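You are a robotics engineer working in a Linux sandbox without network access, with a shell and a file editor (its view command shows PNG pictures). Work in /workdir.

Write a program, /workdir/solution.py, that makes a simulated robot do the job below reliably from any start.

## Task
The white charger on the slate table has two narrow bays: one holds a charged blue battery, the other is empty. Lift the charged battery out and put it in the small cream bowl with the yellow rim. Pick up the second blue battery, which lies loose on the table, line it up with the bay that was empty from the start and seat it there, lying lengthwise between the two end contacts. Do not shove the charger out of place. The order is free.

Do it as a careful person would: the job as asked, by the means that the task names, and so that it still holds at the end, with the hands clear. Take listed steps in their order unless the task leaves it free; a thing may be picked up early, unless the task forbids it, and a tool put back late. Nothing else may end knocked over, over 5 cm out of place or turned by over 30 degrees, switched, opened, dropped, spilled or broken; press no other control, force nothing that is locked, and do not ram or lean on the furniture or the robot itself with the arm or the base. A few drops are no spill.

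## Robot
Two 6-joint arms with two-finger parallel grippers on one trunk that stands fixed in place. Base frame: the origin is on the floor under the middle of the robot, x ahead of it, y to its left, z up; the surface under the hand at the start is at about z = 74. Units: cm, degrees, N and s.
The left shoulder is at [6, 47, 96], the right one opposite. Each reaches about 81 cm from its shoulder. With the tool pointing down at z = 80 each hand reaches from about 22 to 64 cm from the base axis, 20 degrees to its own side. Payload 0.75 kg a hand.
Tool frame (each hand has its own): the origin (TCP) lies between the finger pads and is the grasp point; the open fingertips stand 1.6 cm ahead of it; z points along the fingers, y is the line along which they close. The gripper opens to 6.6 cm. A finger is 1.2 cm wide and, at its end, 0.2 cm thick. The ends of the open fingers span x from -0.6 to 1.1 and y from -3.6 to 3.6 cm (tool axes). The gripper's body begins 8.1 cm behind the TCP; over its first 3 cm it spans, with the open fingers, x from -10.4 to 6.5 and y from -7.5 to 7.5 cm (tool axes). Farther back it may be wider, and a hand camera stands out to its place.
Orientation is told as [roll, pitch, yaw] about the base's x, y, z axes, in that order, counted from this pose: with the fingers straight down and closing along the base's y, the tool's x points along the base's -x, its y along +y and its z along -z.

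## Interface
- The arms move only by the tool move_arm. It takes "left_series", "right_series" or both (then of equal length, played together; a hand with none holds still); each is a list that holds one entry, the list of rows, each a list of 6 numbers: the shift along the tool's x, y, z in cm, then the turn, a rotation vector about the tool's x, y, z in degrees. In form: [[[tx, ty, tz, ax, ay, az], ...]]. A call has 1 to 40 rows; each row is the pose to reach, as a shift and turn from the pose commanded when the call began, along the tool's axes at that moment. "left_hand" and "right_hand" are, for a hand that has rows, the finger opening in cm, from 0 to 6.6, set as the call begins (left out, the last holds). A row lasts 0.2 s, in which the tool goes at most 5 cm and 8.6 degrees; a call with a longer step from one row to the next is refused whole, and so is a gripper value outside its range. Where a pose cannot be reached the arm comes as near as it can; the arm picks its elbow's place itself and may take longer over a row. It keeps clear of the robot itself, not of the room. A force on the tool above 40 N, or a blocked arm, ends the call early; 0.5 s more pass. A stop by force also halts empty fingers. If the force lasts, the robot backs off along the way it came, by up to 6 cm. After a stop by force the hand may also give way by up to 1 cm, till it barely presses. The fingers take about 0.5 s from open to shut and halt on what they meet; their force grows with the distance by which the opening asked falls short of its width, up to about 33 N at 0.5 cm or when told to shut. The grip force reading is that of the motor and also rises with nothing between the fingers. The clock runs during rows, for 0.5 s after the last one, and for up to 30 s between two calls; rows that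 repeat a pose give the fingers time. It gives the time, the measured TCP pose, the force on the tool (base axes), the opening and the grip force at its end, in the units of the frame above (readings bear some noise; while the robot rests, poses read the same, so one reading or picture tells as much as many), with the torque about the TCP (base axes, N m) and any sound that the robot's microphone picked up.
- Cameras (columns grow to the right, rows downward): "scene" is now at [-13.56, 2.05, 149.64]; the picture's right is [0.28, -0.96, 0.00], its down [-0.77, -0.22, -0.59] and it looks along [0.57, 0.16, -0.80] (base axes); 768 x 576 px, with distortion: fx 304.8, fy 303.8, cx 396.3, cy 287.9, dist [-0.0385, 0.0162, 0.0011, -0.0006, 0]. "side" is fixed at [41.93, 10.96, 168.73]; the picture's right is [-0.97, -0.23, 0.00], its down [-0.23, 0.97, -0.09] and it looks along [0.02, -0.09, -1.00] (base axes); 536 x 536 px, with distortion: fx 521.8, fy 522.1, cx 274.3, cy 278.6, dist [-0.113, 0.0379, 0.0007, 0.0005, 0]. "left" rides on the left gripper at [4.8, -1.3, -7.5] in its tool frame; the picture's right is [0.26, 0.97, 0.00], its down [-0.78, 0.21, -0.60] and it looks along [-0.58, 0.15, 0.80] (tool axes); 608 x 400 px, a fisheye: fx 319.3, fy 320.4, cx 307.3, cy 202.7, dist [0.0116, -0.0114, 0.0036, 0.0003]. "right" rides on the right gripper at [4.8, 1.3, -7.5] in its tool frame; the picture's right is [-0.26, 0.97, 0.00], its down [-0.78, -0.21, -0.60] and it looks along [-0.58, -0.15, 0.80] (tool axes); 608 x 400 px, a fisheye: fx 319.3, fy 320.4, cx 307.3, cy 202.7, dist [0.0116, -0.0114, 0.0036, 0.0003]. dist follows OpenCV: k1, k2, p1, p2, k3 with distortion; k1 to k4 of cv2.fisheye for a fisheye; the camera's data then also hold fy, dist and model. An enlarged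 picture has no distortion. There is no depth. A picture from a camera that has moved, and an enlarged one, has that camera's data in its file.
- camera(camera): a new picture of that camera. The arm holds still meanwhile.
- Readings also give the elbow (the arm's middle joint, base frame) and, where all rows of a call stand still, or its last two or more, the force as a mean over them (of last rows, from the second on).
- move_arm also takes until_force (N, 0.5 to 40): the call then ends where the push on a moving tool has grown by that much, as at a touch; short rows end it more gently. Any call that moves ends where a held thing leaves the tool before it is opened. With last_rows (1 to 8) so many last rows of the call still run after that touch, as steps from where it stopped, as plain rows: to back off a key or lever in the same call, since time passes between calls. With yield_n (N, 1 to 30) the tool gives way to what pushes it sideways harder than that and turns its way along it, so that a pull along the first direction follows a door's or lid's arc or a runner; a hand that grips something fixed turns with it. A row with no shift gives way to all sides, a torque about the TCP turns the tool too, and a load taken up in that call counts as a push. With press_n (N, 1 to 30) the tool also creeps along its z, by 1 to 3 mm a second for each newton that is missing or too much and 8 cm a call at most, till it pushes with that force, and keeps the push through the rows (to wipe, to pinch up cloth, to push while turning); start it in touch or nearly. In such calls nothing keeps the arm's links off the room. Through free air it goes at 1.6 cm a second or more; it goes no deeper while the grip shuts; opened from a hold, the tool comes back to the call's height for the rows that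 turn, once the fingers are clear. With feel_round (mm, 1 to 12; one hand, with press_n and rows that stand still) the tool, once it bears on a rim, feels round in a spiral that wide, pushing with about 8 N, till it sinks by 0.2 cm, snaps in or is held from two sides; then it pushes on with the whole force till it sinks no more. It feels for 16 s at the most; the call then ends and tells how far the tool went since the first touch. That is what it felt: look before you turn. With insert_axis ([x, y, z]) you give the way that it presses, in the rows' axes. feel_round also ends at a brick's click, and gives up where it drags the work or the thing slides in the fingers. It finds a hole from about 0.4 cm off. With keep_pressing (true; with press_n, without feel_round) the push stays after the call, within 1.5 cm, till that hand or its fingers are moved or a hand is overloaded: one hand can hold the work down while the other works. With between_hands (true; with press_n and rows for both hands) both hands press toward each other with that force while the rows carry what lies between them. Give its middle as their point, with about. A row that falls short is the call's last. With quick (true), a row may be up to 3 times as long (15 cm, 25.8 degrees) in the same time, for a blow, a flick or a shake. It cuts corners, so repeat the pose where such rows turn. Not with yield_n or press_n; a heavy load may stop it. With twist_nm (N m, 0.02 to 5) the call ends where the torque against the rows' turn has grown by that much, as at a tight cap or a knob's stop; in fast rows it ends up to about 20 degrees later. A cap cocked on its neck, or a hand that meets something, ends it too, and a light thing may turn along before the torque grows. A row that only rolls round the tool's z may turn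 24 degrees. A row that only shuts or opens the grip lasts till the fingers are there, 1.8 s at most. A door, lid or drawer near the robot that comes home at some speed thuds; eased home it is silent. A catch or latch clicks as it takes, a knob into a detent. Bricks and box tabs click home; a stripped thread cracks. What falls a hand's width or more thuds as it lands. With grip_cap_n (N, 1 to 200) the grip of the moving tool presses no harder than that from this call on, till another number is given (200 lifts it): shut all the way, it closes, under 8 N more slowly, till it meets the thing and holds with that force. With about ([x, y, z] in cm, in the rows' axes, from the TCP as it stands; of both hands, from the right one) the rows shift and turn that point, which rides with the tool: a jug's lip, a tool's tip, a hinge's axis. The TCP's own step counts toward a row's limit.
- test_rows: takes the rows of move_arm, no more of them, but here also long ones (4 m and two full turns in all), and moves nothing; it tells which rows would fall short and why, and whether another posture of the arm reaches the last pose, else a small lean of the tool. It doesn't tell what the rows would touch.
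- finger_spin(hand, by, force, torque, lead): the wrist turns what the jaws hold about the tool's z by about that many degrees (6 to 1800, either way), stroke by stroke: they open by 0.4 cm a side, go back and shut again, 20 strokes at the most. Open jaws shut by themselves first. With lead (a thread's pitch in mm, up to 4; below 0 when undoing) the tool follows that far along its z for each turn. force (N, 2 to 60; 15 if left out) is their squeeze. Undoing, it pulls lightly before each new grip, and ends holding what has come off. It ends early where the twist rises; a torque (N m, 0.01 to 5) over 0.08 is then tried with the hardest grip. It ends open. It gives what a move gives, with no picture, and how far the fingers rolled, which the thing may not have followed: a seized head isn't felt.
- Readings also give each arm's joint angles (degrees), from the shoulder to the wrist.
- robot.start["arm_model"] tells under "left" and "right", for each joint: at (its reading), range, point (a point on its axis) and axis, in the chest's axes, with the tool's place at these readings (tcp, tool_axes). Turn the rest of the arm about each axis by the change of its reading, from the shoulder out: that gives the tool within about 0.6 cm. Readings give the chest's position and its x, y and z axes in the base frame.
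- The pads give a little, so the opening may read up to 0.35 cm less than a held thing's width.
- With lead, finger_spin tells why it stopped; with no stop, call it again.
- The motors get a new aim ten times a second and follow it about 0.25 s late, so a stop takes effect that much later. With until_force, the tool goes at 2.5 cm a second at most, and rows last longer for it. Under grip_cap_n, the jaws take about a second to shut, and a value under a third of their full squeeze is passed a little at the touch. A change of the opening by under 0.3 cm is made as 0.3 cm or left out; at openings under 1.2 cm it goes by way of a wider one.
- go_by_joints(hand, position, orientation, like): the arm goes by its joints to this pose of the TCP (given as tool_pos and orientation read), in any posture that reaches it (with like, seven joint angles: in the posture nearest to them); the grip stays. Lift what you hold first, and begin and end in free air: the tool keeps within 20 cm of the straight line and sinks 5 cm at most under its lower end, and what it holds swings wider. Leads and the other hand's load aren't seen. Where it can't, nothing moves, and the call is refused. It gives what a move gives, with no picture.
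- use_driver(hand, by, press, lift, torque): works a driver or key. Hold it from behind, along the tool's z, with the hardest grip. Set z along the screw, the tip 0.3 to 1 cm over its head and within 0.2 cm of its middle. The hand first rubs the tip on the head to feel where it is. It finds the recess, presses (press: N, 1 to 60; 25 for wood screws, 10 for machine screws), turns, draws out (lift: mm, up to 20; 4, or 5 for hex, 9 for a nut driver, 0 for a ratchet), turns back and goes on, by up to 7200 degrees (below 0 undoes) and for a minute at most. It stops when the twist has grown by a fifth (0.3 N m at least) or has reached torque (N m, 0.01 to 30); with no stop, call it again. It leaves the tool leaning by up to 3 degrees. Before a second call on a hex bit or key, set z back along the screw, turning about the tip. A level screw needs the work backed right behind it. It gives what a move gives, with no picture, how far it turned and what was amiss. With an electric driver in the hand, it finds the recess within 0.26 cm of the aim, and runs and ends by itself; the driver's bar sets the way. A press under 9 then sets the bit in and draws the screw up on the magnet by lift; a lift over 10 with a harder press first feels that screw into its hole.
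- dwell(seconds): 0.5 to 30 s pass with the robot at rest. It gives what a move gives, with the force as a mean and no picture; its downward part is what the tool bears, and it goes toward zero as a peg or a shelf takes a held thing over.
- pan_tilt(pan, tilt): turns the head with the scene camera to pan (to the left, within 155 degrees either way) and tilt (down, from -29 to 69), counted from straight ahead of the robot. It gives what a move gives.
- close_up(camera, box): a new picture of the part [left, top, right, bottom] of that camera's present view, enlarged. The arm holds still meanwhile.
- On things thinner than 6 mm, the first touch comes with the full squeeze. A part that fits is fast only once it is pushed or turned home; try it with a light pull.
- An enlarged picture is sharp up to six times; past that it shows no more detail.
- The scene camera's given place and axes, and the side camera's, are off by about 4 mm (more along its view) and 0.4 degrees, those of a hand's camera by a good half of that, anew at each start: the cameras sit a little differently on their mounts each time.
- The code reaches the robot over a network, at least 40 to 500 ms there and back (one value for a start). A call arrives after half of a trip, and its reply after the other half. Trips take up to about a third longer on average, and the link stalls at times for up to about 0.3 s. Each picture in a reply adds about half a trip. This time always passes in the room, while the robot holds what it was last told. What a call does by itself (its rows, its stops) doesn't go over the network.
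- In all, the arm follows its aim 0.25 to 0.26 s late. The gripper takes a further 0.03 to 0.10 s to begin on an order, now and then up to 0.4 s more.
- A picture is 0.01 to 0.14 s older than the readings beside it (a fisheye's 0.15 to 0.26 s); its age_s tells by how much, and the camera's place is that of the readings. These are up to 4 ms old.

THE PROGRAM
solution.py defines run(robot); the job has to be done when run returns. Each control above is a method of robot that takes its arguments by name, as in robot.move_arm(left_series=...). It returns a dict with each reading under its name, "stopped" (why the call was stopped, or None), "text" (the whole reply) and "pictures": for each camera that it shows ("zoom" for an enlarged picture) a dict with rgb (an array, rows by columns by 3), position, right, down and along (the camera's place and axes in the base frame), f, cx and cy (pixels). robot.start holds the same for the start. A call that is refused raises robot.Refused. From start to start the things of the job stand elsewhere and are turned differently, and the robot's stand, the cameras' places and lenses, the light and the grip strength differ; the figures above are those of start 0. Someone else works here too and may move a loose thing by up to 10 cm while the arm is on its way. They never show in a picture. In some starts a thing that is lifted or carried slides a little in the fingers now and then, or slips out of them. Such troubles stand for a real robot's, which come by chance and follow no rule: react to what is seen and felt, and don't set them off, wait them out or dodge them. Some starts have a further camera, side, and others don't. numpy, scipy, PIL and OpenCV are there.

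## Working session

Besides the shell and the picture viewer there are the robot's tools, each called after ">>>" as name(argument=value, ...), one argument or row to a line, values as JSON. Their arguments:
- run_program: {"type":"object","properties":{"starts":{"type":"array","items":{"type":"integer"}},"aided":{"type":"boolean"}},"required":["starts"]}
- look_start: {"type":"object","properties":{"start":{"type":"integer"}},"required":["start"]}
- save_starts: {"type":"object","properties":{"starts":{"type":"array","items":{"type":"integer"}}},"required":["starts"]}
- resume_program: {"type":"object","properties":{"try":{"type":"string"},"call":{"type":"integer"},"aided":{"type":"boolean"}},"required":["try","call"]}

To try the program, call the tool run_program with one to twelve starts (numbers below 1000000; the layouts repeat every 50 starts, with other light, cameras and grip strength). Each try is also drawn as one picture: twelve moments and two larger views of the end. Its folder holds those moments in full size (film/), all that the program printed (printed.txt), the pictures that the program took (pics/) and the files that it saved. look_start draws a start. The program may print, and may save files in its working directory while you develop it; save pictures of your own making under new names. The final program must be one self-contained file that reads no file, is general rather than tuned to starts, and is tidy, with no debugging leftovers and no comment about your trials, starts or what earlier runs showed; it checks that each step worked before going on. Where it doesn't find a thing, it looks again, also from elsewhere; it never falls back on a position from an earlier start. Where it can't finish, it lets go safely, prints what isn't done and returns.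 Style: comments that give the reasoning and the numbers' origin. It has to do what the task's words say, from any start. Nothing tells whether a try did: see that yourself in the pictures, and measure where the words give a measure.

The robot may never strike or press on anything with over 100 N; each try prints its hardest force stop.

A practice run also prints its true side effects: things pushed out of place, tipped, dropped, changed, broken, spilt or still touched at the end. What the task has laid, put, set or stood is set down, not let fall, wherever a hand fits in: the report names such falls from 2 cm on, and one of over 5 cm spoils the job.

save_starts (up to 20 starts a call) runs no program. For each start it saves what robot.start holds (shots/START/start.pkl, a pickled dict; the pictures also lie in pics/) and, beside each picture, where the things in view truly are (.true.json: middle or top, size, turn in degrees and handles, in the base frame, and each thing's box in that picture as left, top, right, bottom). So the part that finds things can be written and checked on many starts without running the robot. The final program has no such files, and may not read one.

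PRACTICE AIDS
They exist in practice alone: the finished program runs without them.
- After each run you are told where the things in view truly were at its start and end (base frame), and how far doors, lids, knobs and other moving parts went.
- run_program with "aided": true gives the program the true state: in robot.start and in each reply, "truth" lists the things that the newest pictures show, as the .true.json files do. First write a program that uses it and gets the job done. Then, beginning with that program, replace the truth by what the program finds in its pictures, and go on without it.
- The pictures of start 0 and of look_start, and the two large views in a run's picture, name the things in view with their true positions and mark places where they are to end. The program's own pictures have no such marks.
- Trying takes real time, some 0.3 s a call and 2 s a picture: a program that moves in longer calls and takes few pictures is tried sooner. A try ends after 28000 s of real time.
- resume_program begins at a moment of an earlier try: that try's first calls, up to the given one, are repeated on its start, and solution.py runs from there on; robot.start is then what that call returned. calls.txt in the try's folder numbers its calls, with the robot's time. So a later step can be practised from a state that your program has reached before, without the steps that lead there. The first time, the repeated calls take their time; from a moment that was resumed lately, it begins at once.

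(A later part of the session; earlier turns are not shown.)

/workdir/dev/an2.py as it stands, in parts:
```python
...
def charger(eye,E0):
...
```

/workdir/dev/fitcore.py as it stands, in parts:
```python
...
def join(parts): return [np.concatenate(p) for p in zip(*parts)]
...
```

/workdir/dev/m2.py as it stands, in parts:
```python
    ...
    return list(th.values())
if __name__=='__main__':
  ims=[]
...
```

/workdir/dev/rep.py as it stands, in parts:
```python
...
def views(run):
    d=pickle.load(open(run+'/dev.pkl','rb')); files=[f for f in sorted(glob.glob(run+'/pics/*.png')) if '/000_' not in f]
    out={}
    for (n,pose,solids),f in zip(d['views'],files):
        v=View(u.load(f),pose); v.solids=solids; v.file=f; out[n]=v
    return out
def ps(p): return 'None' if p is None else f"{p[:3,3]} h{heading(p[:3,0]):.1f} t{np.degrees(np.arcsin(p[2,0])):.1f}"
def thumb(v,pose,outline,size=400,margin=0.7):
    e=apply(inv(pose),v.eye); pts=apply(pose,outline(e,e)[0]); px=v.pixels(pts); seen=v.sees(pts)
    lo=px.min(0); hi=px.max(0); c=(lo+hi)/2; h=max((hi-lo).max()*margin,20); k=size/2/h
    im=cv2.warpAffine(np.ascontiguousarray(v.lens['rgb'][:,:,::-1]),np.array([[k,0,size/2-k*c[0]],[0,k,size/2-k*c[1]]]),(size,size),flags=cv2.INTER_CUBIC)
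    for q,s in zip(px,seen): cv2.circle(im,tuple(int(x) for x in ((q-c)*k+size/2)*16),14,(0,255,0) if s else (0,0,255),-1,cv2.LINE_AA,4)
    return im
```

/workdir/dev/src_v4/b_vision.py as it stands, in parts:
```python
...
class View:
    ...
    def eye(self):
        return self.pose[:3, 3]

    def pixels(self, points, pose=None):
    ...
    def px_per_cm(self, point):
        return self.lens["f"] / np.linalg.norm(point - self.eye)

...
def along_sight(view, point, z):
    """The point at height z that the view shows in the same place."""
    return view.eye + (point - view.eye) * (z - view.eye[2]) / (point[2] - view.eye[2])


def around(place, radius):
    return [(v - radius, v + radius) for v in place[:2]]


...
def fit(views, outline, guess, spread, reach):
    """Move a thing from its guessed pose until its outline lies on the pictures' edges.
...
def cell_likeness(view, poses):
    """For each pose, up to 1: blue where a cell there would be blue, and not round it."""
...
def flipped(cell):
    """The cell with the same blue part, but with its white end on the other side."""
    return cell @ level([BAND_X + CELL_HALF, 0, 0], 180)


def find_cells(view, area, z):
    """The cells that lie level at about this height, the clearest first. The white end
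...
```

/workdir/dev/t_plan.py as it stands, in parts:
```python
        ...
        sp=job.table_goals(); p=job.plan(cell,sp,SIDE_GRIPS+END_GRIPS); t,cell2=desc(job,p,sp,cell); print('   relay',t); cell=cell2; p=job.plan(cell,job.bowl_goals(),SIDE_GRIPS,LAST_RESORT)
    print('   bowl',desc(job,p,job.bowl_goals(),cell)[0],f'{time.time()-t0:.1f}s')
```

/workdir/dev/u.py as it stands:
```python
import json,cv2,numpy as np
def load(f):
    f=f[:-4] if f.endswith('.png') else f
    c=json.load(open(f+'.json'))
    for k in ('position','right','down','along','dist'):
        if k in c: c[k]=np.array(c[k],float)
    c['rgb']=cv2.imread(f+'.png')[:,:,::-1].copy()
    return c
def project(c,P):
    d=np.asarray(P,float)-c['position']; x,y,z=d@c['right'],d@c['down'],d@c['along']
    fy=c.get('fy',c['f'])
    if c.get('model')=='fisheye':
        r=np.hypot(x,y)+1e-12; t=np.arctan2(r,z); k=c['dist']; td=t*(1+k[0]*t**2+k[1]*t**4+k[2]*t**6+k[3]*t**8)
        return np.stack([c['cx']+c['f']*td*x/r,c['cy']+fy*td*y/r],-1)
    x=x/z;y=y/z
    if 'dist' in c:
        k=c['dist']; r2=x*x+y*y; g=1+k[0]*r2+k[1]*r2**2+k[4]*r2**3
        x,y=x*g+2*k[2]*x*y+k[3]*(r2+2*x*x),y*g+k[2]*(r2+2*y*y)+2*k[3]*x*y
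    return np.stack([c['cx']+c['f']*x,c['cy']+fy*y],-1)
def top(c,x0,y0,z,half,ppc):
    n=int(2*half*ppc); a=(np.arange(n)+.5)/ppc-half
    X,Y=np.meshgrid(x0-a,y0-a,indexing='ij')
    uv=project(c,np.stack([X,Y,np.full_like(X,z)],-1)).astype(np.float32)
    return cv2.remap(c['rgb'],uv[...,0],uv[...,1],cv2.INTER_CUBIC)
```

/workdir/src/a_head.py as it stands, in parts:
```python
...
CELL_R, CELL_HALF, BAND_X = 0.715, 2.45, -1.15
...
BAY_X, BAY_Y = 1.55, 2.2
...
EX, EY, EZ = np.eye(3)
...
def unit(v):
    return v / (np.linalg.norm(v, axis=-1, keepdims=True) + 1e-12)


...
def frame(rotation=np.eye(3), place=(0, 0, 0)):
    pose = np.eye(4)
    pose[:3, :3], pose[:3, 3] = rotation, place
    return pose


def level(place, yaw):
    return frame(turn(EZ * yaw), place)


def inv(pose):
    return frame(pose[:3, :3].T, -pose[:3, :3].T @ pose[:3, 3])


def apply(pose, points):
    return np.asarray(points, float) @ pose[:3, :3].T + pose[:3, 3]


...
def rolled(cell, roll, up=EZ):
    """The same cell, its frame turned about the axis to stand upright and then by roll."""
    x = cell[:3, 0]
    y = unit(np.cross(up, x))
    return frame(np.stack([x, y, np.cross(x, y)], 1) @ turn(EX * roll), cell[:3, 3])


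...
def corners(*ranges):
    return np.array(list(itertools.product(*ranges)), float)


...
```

```bash
cd /workdir && sed -n '/ 55.3 CARRY/,/140.4 TROUBLE/p' runs/018_start0/dev.txt | sed -n '/set_fingers right 0/,/LET_GO/p' | grep -v "correct" | cut -c1-190; cat dev/rep.py
```

```text
  77.9   set_fingers right 0 -> 1.24 F 33.0 
  82.3   inch right SW err [-0.02 -0.15  0.03 -0.59  0.69  0.13] dz 0.03 F [  1.80   1.00 -10.00] 
  82.3       truth [([51.3, -2.1, 76.7], -90.0, 9), ([47.2, -23.0, 77.0], 168.0, 108)] [('bowl', [48.9, 20.9]), ('rger', [49.7, 0.0])]
  82.3     fit#41 cell 54/79 [ 47.35 -22.80  76.90] h80.8 t-0.7 moved [ 0.00  0.00 -0.01 -0.38  0.07  0.77]
  82.3     fit#41 cell 40/64 [ 47.58 -21.51  76.86] h77.7 t-9.6 moved [ 0.01  0.06 -0.05 -3.33  0.32 -2.38]
  82.3   check_hold held [ 0.38 -0.00 -0.44] axis [-0.76  0.01  0.65] open 1.24 
  82.3 SEAT loose right
  99.2   travel right to [ 52.05   2.09  80.03] err [-0.04  0.14  0.13  0.45 -0.18  0.07] q [ 54  56  57 -37  43  83] 
  99.2       truth [([51.3, -2.1, 76.7], -90.0, 9), ([50.6, 2.5, 80.4], 92.0, 98)] [('bowl', [48.9, 20.9]), ('rger', [49.7, 0.0])]
  99.2     fit#44 charger 154/162 [49.96 -0.14 76.01] h-0.1 t0.2 moved [ 0.04 -0.02  0.01 -0.11 -0.22  0.04]
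  99.2       truth [([51.3, -2.1, 76.7], -90.0, 9), ([50.6, 2.5, 80.4], 92.0, 100)] [('bowl', [48.9, 20.9]), ('rger', [49.7, 0.0])]
  99.2     fit#45 charger 98/105 [50.26 -0.42 76.03] h-0.6 t-0.3 moved [ 0.34 -0.30  0.03 -0.32  0.27 -0.43]
  99.2     fit#45 cell 51/76 [ 51.15   2.52  80.33] h1.7 t6.2 moved [ 0.09  0.02  0.10  0.03 -5.75  1.28]
  99.2     fit#45 cell 51/76 [ 51.15   2.52  80.33] h1.7 t6.2 moved [ 0.09  0.02  0.10  0.03 -5.75  1.28]
  99.2   check_hold held [ 0.25  0.03 -0.45] axis [-0.82  0.05  0.57] open 1.23 
  99.2     fit#44 cell2 73/134 [ 50.98   2.54  80.42] h1.9 t5.4 moved [-0.17  0.03  0.09 -0.05  0.84  0.28]
  99.2   watch in bay frame [-0.50  0.46  3.71] h2.1 t5.4 held [ 0.33  0.08 -0.63] [-0.81  0.06  0.58] 
 103.2   move right err [-0.03 -0.03 -0.13 -0.04  0.04  0.12] 
 103.2       truth [([51.3, -2.1, 76.7], -90.0, 9), ([51.3, 2.3, 78.7], 58.0, 98)] [('bowl', [48.9, 20.9]), ('rger', [49.7, 0.0])]
 103.2     fit#47 charger 145/160 [49.92 -0.13 76.00] h-0.1 t-0.3 moved [ 0.00 -0.01 -0.00  0.04  0.31  0.01]
 103.2       truth [([51.3, -2.1, 76.7], -90.0, 9), ([51.3, 2.3, 78.7], 58.0, 98)] [('bowl', [48.9, 20.9]), ('rger', [49.7, 0.0])]
 103.2     fit#48 charger 94/103 [49.91 -0.10 75.97] h-0.1 t-0.1 moved [-0.01  0.01 -0.03  0.01  0.10  0.03]
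 103.2     fit#48 cell 49/79 [ 51.71   2.24  78.63] h-1.3 t-3.1 moved [ 0.08 -0.04 -0.18  0.02  3.81 -1.24]
 103.2     fit#48 cell 49/79 [ 51.71   2.24  78.63] h-1.3 t-3.1 moved [ 0.08 -0.04 -0.18  0.02  3.81 -1.24]
 103.2   check_hold held [ 0.37 -0.00 -0.44] axis [-0.77  0.02  0.63] open 1.23 
 103.2     fit#47 cell2 74/142 [ 51.55   2.24  78.71] h-2.3 t-4.0 moved [-0.16  0.00  0.08 -0.04  0.89 -1.02]
 103.2   watch in bay frame [ 0.08  0.16  2.00] h-2.2 t-4.0 held [ 0.45  0.01 -0.60] [-0.77 -0.00  0.64] 
 107.1   move right err [ 0.02  0.03  0.44  0.57 -0.17 -0.18] 
 107.1       truth [([51.3, -2.1, 76.7], -90.0, 9), ([51.4, 2.4, 79.4], 92.0, 100)] [('bowl', [48.9, 20.9]), ('rger', [49.7, 0.0])]
 107.1     fit#50 charger 137/150 [49.92 -0.12 76.00] h-0.1 t0.0 moved [-0.00  0.00  0.00 -0.04 -0.00  0.01]
 107.1       truth [([51.3, -2.1, 76.7], -90.0, 9), ([51.4, 2.4, 79.4], 92.0, 100)] [('bowl', [48.9, 20.9]), ('rger', [49.7, 0.0])]
 107.1     fit#51 charger 79/91 [49.95 -0.12 76.00] h-0.1 t0.1 moved [ 0.03 -0.00 -0.00  0.07 -0.12  0.05]
 107.1     fit#51 cell 54/80 [ 51.85   2.37  79.26] h0.2 t0.9 moved [ 0.16 -0.02 -0.09 -0.01 -0.17  0.59]
 107.1     fit#51 cell 54/80 [ 51.85   2.37  79.26] h0.2 t0.9 moved [ 0.16 -0.02 -0.09 -0.01 -0.17  0.59]
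 107.1   check_hold held [ 0.38 -0.02 -0.43] axis [-0.77  0.01  0.64] open 1.23 
 107.1     fit#50 cell2 75/138 [ 51.70   2.40  79.33] h0.2 t0.5 moved [-0.14  0.02  0.07 -0.00  0.44 -0.06]
 107.1   watch in bay frame [ 0.23  0.32  2.62] h0.3 t0.5 held [ 0.44  0.02 -0.57] [-0.76  0.01  0.65] 
 110.0   inch right S err [-0.08 -0.05  0.00 -0.14  0.70  0.27] dz -0.23 F [-7.80 -6.00  3.70] 
 110.0       truth [([51.3, -2.1, 76.7], -90.0, 9), ([51.1, 2.0, 77.3], 85.0, 101)] [('bowl', [48.9, 20.9]), ('rger', [49.7, 0.0])]
 110.0     fit#53 charger 113/119 [49.92 -0.13 76.00] h-0.2 t0.2 moved [-0.00 -0.01  0.00  0.25 -0.22 -0.04]
 110.0       truth [([51.3, -2.1, 76.7], -90.0, 9), ([51.1, 2.0, 77.3], 85.0, 101)] [('bowl', [48.9, 20.9]), ('rger', [49.7, 0.0])]
 110.0     fit#54 charger 89/107 [49.90 -0.09 76.05] h0.1 t0.1 moved [-0.02  0.03  0.05 -0.22 -0.09  0.19]
 110.0     fit#54 cell 42/69 [ 51.73   1.84  77.07] h-0.4 t-0.1 moved [ 0.36 -0.07 -0.17 -0.01 -0.84 -0.30]
 110.0     fit#54 cell 41/69 [ 51.75   1.84  77.06] h-0.3 t-0.1 moved [ 0.12 -0.07 -0.17 -0.01 -0.90 -0.28]
 110.0   check_hold held [ 0.26 -0.08 -0.22] axis [-0.77  0.00  0.63] open 1.23 
 110.0     fit#53 cell2 49/120 [ 51.36   1.87  77.24] h0.0 t-0.8 moved [-0.37  0.03  0.18  0.01  0.72  0.36]
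 110.0 LET_GO loose right
import sys,pickle,glob,re,time; sys.path.insert(0,'dev')
exec('\n'.join(open(f).read() for f in sorted(glob.glob('src/[a-z]_*.py'))))
import u
np.set_printoptions(precision=2,suppress=True,linewidth=200,floatmode='fixed',sign=' ')
def views(run):
    d=pickle.load(open(run+'/dev.pkl','rb')); files=[f for f in sorted(glob.glob(run+'/pics/*.png')) if '/000_' not in f]
    out={}
    for (n,pose,solids),f in zip(d['views'],files):
        v=View(u.load(f),pose); v.solids=solids; v.file=f; out[n]=v
    return out
def ps(p): return 'None' if p is None else f"{p[:3,3]} h{heading(p[:3,0]):.1f} t{np.degrees(np.arcsin(p[2,0])):.1f}"
def thumb(v,pose,outline,size=400,margin=0.7):
    e=apply(inv(pose),v.eye); pts=apply(pose,outline(e,e)[0]); px=v.pixels(pts); seen=v.sees(pts)
    lo=px.min(0); hi=px.max(0); c=(lo+hi)/2; h=max((hi-lo).max()*margin,20); k=size/2/h
    im=cv2.warpAffine(np.ascontiguousarray(v.lens['rgb'][:,:,::-1]),np.array([[k,0,size/2-k*c[0]],[0,k,size/2-k*c[1]]]),(size,size),flags=cv2.INTER_CUBIC)
    for q,s in zip(px,seen): cv2.circle(im,tuple(int(x) for x in ((q-c)*k+size/2)*16),14,(0,255,0) if s else (0,0,255),-1,cv2.LINE_AA,4)
    return im
```

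```bash
cd /workdir && python3 - <<'E'
exec(open('dev/rep.py').read())
V=views('runs/018_start0'); ims=[]
for n in (44,47,53,45,48,54):
    v=V[n]; c=np.array([51.3,2.3,78.0]); px=v.pixels(c[None])[0]; h=v.px_per_cm(c)*5; k=260/h
    im=cv2.warpAffine(np.ascontiguousarray(v.lens['rgb'][:,:,::-1]),np.array([[k,0,260-k*px[0]],[0,k,260-k*px[1]]]),(520,520),flags=cv2.INTER_CUBIC); ims.append(im)
cv2.imwrite('/tmp/a.png',np.vstack([np.hstack(ims[:3]),np.hstack(ims[3:])]))
E
```

```text
(no output)
```

View /tmp/a.png

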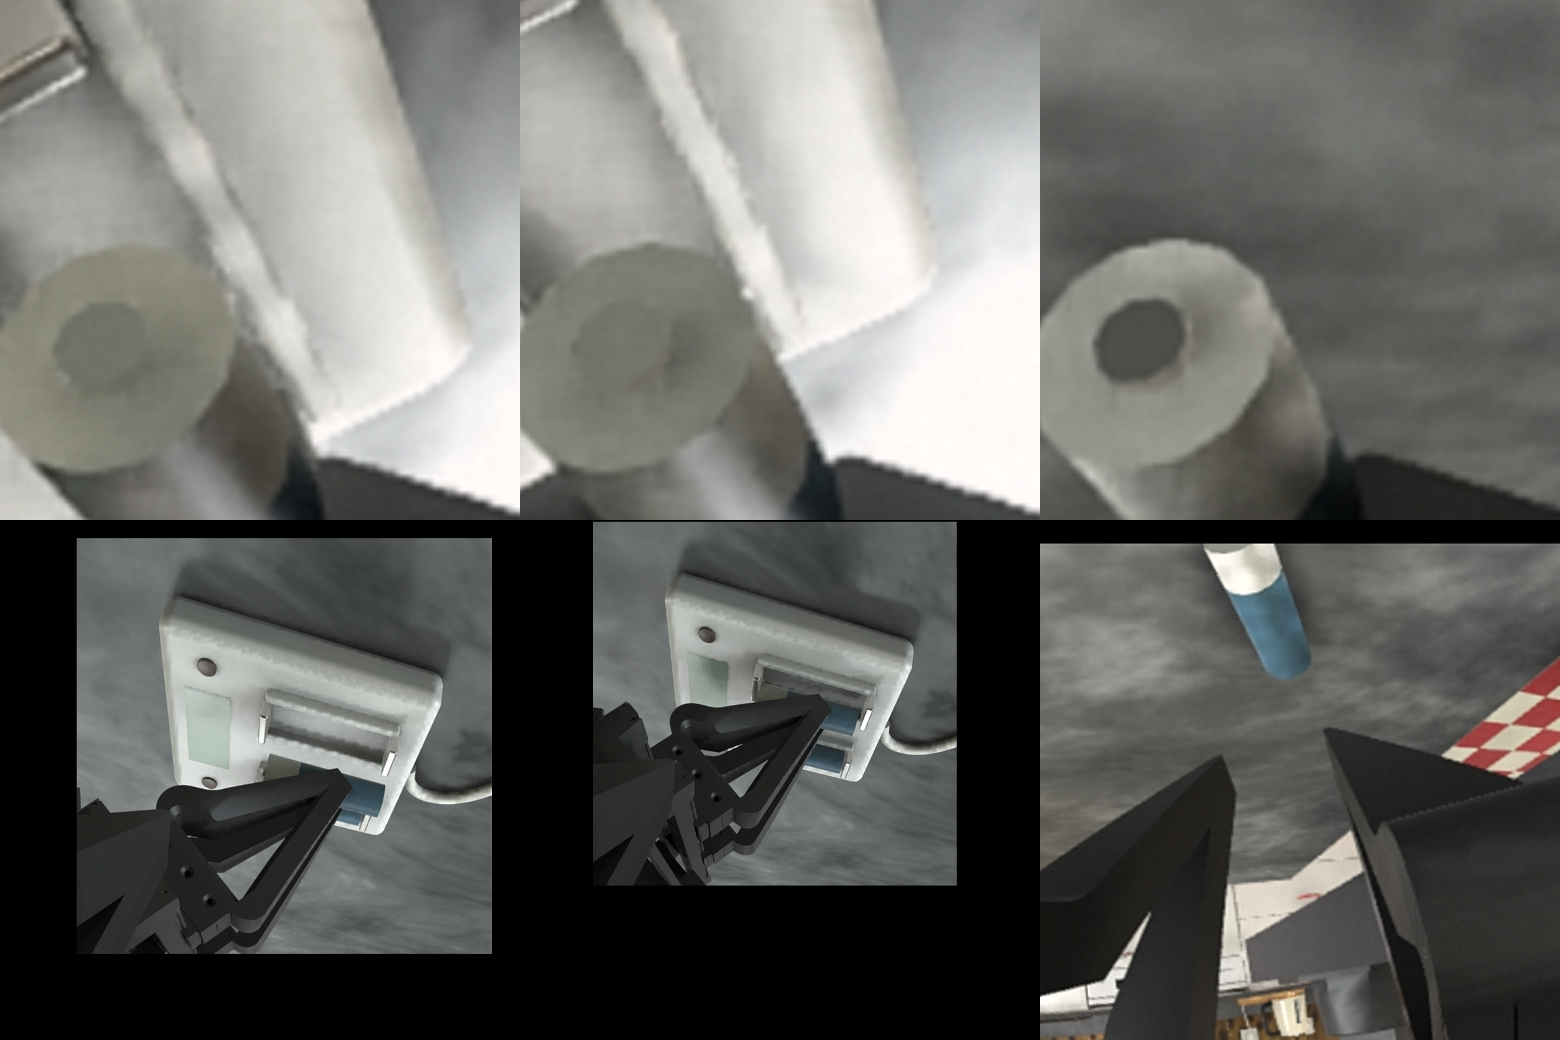

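```bash
cd /workdir && python3 - <<'E'
s=open('dev/rep.py').read()
s=s.replace("""    for (n,pose,solids),f in zip(d['views'],files):""","""    uniq={}
    for n,pose,solids in d['views']: uniq[n]=(n,pose,solids)
    assert len(uniq)==len(files),(len(uniq),len(files))
    for (n,pose,solids),f in zip([uniq[k] for k in sorted(uniq)],files):""")
open('dev/rep.py','w').write(s)
E
python3 - <<'E'
exec(open('dev/rep.py').read())
V=views('runs/018_start0'); ims=[]
for n in (44,47,53,45,48,54):
    v=V[n]; c=np.array([51.3,2.3,78.0]); px=v.pixels(c[None])[0]; h=v.px_per_cm(c)*4.5; k=220/h
    im=cv2.warpAffine(np.ascontiguousarray(v.lens['rgb'][:,:,::-1]),np.array([[k,0,220-k*px[0]],[0,k,220-k*px[1]]]),(440,440),flags=cv2.INTER_CUBIC); ims.append(im)
cv2.imwrite('/tmp/a.png',np.vstack([np.hstack(ims[:3]),np.hstack(ims[3:])]))
E
```

```text
(no output)
```

View /tmp/a.png

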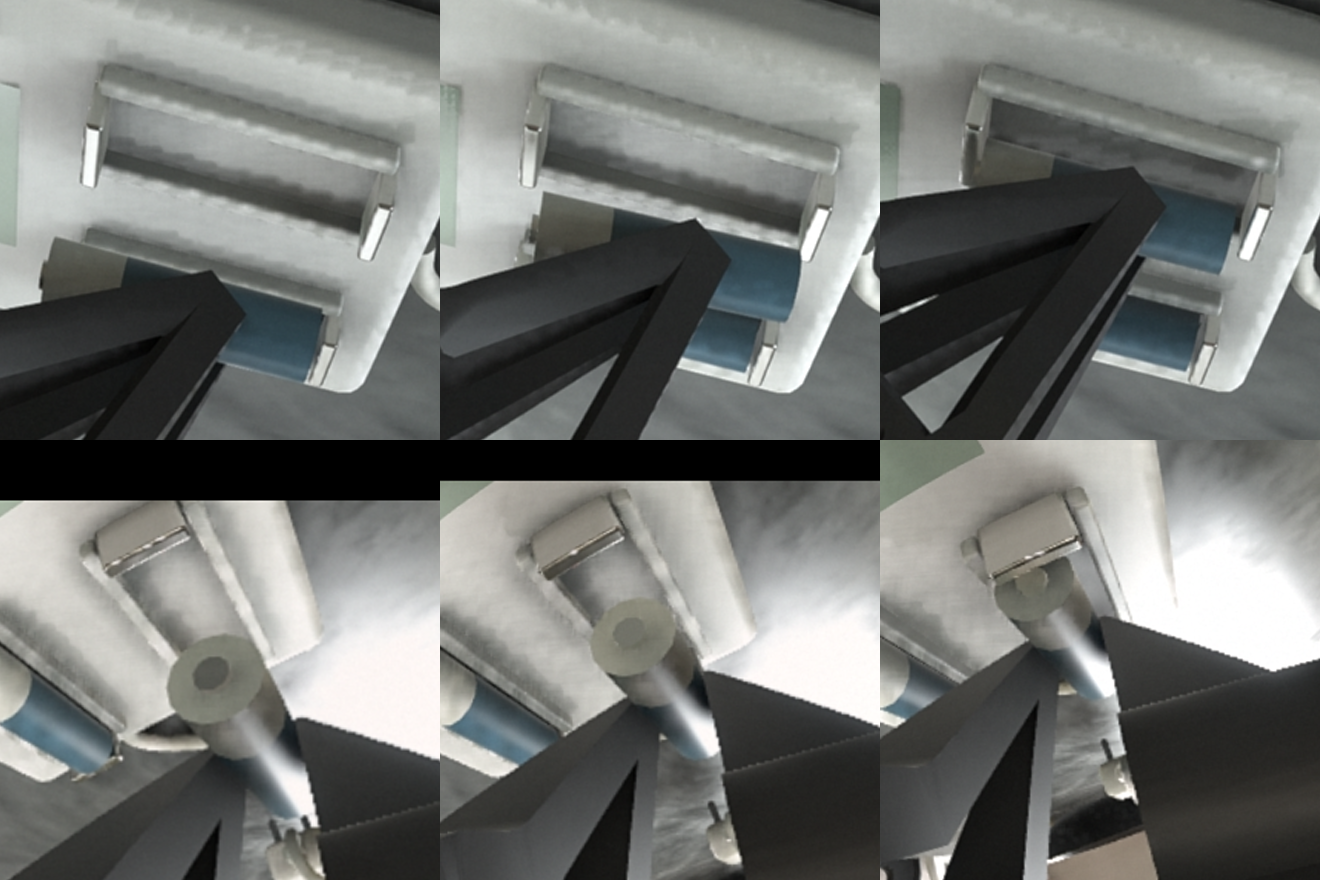

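```bash
cd /workdir && cp -r src dev/src_v5 && cat > dev/t_st.py <<'E'
exec(open('dev/rep.py').read())
def slid(view, cell, heights):
    ends = apply(cell, corners((-CELL_HALF, CELL_HALF), [0], [0]))
    a, b = (along_sight(view, end, z) for end, z in zip(ends, heights))
    return rolled(frame(np.outer(unit(b - a), EX), (a + b) / 2), 0)
def stereo(views,charger):
    z=charger[2,3]+CELL_R
    poses=[slid(v,c,h) for v in views for c in find_cells(v,around(charger[:3,3],8),z)[:1] for h in itertools.product(z+np.array([0,0.4,0.8,1.2]),repeat=2)]
    if not poses: return None
    L=sum(cell_likeness(v,poses) for v in views); b=poses[np.argmax(L)]
    return L.max(),b,[fit(views,cell_outline,s,[0.5,0.5,0.5,0.01,6,6],0.4) for s in (b,flipped(b))]
if __name__=='__main__':
  ims=[]
  for run in sys.argv[1:]:
    T=open(run+'/dev.txt').read(); V=views(run)
    m=re.search(r'survey charger \[([^\]]*)\] h(\S+)',T); ch=level([float(x) for x in m[1].split()],float(m[2]))
    head=T[m.start()-3000:T.index('PICK')]
    zs=[n for n in sorted(V) if 'zoom' in V[n].file and V[n].eye[2]<105]
    vs=[next(V[n] for n in zs if (V[n].eye[1]-ch[1,3])*s>5) for s in (1,-1)]
    t0=time.time(); L,b,F=stereo(vs,ch); bay=inv(ch@level([BAY_X,-BAY_Y,CELL_R],0))
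    print(run[5:],f'L{L:.2f}',ps(bay@b),'|',' | '.join(f'{h}/{n} '+ps(bay@p) for p,h,n in F),f'{time.time()-t0:.1f}s')
    p=max(F,key=lambda r:r[1])[0]; ims+=[thumb(v,p,cell_outline,260) for v in vs]
  while len(ims)%6: ims.append(ims[0]*0)
  cv2.imwrite('/tmp/a.png',np.vstack([np.hstack(ims[i:i+6]) for i in range(0,min(24,len(ims)),6)]))
E
python3 dev/t_st.py runs/018_start{38,0,2,4,14,18,25,34,35,36,37,39} runs/016_start* 2>&1 | cut -c1-220
```

```text
018_start38 L1.95 [ 0.16  0.19  0.00] h-0.1 t0.0 | 104/155 [ 0.05  0.09 -0.08] h0.4 t-0.0 | 64/128 [ 1.55  0.10 -0.08] h179.9 t-0.1 0.4s
018_start0 L1.92 [ 1.46  0.07  0.00] h-179.9 t0.0 | 95/165 [ 1.47  0.11 -0.10] h179.9 t-0.0 | 128/162 [ 0.05  0.11 -0.10] h-0.2 t-0.2 0.4s
018_start2 L1.96 [ 0.10  0.18  0.00] h0.1 t0.0 | 109/164 [ 0.05  0.10 -0.08] h-0.1 t-0.2 | 76/144 [ 1.56  0.09 -0.08] h179.6 t-0.1 0.5s
018_start4 L1.97 [ 1.39  0.12  0.00] h179.6 t0.0 | 107/162 [ 1.37  0.11 -0.10] h179.7 t0.0 | 130/162 [ 0.05  0.11 -0.10] h-0.1 t-0.1 0.4s
018_start14 L2.00 [ 0.14  0.07  0.00] h-0.1 t0.0 | 116/162 [ 0.05  0.11 -0.08] h-0.2 t-0.1 | 84/167 [ 1.50  0.10 -0.09] h179.5 t0.2 0.4s
018_start18 L1.95 [ 1.45  0.19  0.00] h179.9 t0.0 | 109/162 [ 1.37  0.11 -0.10] h-179.8 t0.1 | 127/162 [ 0.05  0.11 -0.10] h0.1 t-0.0 0.4s
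018_start25 L2.00 [ 0.08  0.10  0.00] h0.0 t0.0 | 126/164 [ 0.04  0.11 -0.08] h-0.1 t-0.4 | 91/164 [ 1.36  0.11 -0.08] h179.9 t-0.1 0.4s
018_start34 L1.99 [ 0.15  0.06  0.00] h-0.4 t0.0 | 138/164 [ 0.04  0.11 -0.09] h0.1 t-0.2 | 110/164 [ 1.36  0.11 -0.09] h-180.0 t-0.1 0.4s
018_start35 L1.96 [ 1.40  0.01  0.00] h179.6 t0.0 | 110/163 [ 1.37  0.10 -0.10] h179.8 t-0.0 | 126/162 [ 0.06  0.10 -0.09] h0.1 t-0.1 0.4s
018_start36 L1.95 [ 1.45  0.06  0.00] h179.9 t0.0 | 102/165 [ 1.46  0.13 -0.10] h-179.8 t-0.2 | 137/162 [ 0.05  0.12 -0.10] h0.1 t0.3 0.4s
018_start37 L1.99 [ 0.15  0.06  0.00] h-0.3 t0.0 | 128/164 [ 0.05  0.10 -0.09] h-0.1 t-0.1 | 101/163 [ 1.37  0.10 -0.09] h179.9 t-0.0 0.4s
018_start39 L1.96 [ 0.18  0.09  0.00] h-0.3 t0.0 | 127/162 [ 0.05  0.11 -0.09] h-0.2 t-0.3 | 114/163 [ 1.38  0.10 -0.10] h179.6 t0.1 0.4s
016_start15 L1.89 [ 0.11  0.20  0.00] h-0.4 t0.0 | 127/165 [ 0.05  0.11 -0.07] h-0.1 t-0.3 | 116/164 [ 1.36  0.10 -0.08] h179.4 t0.3 0.4s
016_start16 L1.99 [ 0.14  0.07  0.00] h-0.2 t0.0 | 116/163 [ 0.05  0.10 -0.09] h-0.3 t-0.3 | 86/163 [ 1.37  0.09 -0.09] h-180.0 t-0.2 0.5s
016_start22 L1.89 [ 1.48 -0.02  0.00] h-179.8 t0.0 | 98/160 [ 1.44  0.10 -0.09] h180.0 t-0.1 | 131/165 [ 0.06  0.11 -0.09] h-0.1 t-0.0 0.4s
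016_start25 L2.00 [ 0.07  0.11  0.00] h0.0 t0.0 | 123/164 [ 0.05  0.11 -0.08] h-0.1 t-0.5 | 90/164 [ 1.37  0.11 -0.08] h180.0 t-0.1 0.4s
016_start26 L1.98 [ 0.08  0.07  0.00] h0.0 t0.0 | 133/165 [ 0.05  0.10 -0.09] h0.0 t-0.1 | 102/167 [ 1.48  0.10 -0.09] h179.8 t-0.0 0.4s
016_start27 L1.99 [ 0.11  0.06  0.00] h-0.1 t0.0 | 115/163 [ 0.05  0.11 -0.08] h-0.1 t0.0 | 82/166 [ 1.49  0.10 -0.08] h179.7 t-0.1 0.4s
016_start28 L2.00 [ 0.10  0.08  0.00] h-0.5 t0.0 | 133/163 [ 0.05  0.10 -0.09] h0.1 t0.1 | 112/164 [ 1.36  0.10 -0.09] h-180.0 t-0.1 0.4s
016_start29 L1.96 [ 1.44  0.18  0.00] h179.9 t0.0 | 105/165 [ 1.48  0.11 -0.10] h179.8 t0.1 | 138/163 [ 0.05  0.11 -0.09] h-0.1 t-0.2 0.4s
016_start30 L1.97 [ 1.41  0.03  0.00] h179.1 t0.0 | 93/161 [ 1.36  0.09 -0.09] h179.7 t0.2 | 112/159 [ 0.05  0.10 -0.08] h-0.0 t0.0 0.4s
016_start31 L2.00 [ 0.08  0.13  0.00] h-0.6 t0.0 | 131/165 [ 0.05  0.10 -0.08] h0.1 t-0.3 | 111/164 [ 1.37  0.10 -0.09] h179.8 t-0.1 0.4s
016_start32 L2.00 [ 0.05  0.08  0.00] h0.0 t0.0 | 123/161 [ 0.05  0.11 -0.09] h0.6 t-0.2 | 83/165 [ 1.48  0.12 -0.10] h179.7 t0.0 0.4s
016_start33 L1.99 [ 0.13  0.07  0.00] h-0.3 t0.0 | 130/162 [ 0.05  0.11 -0.09] h-0.2 t-0.1 | 100/167 [ 1.50  0.10 -0.09] h180.0 t-0.1 0.4s
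```

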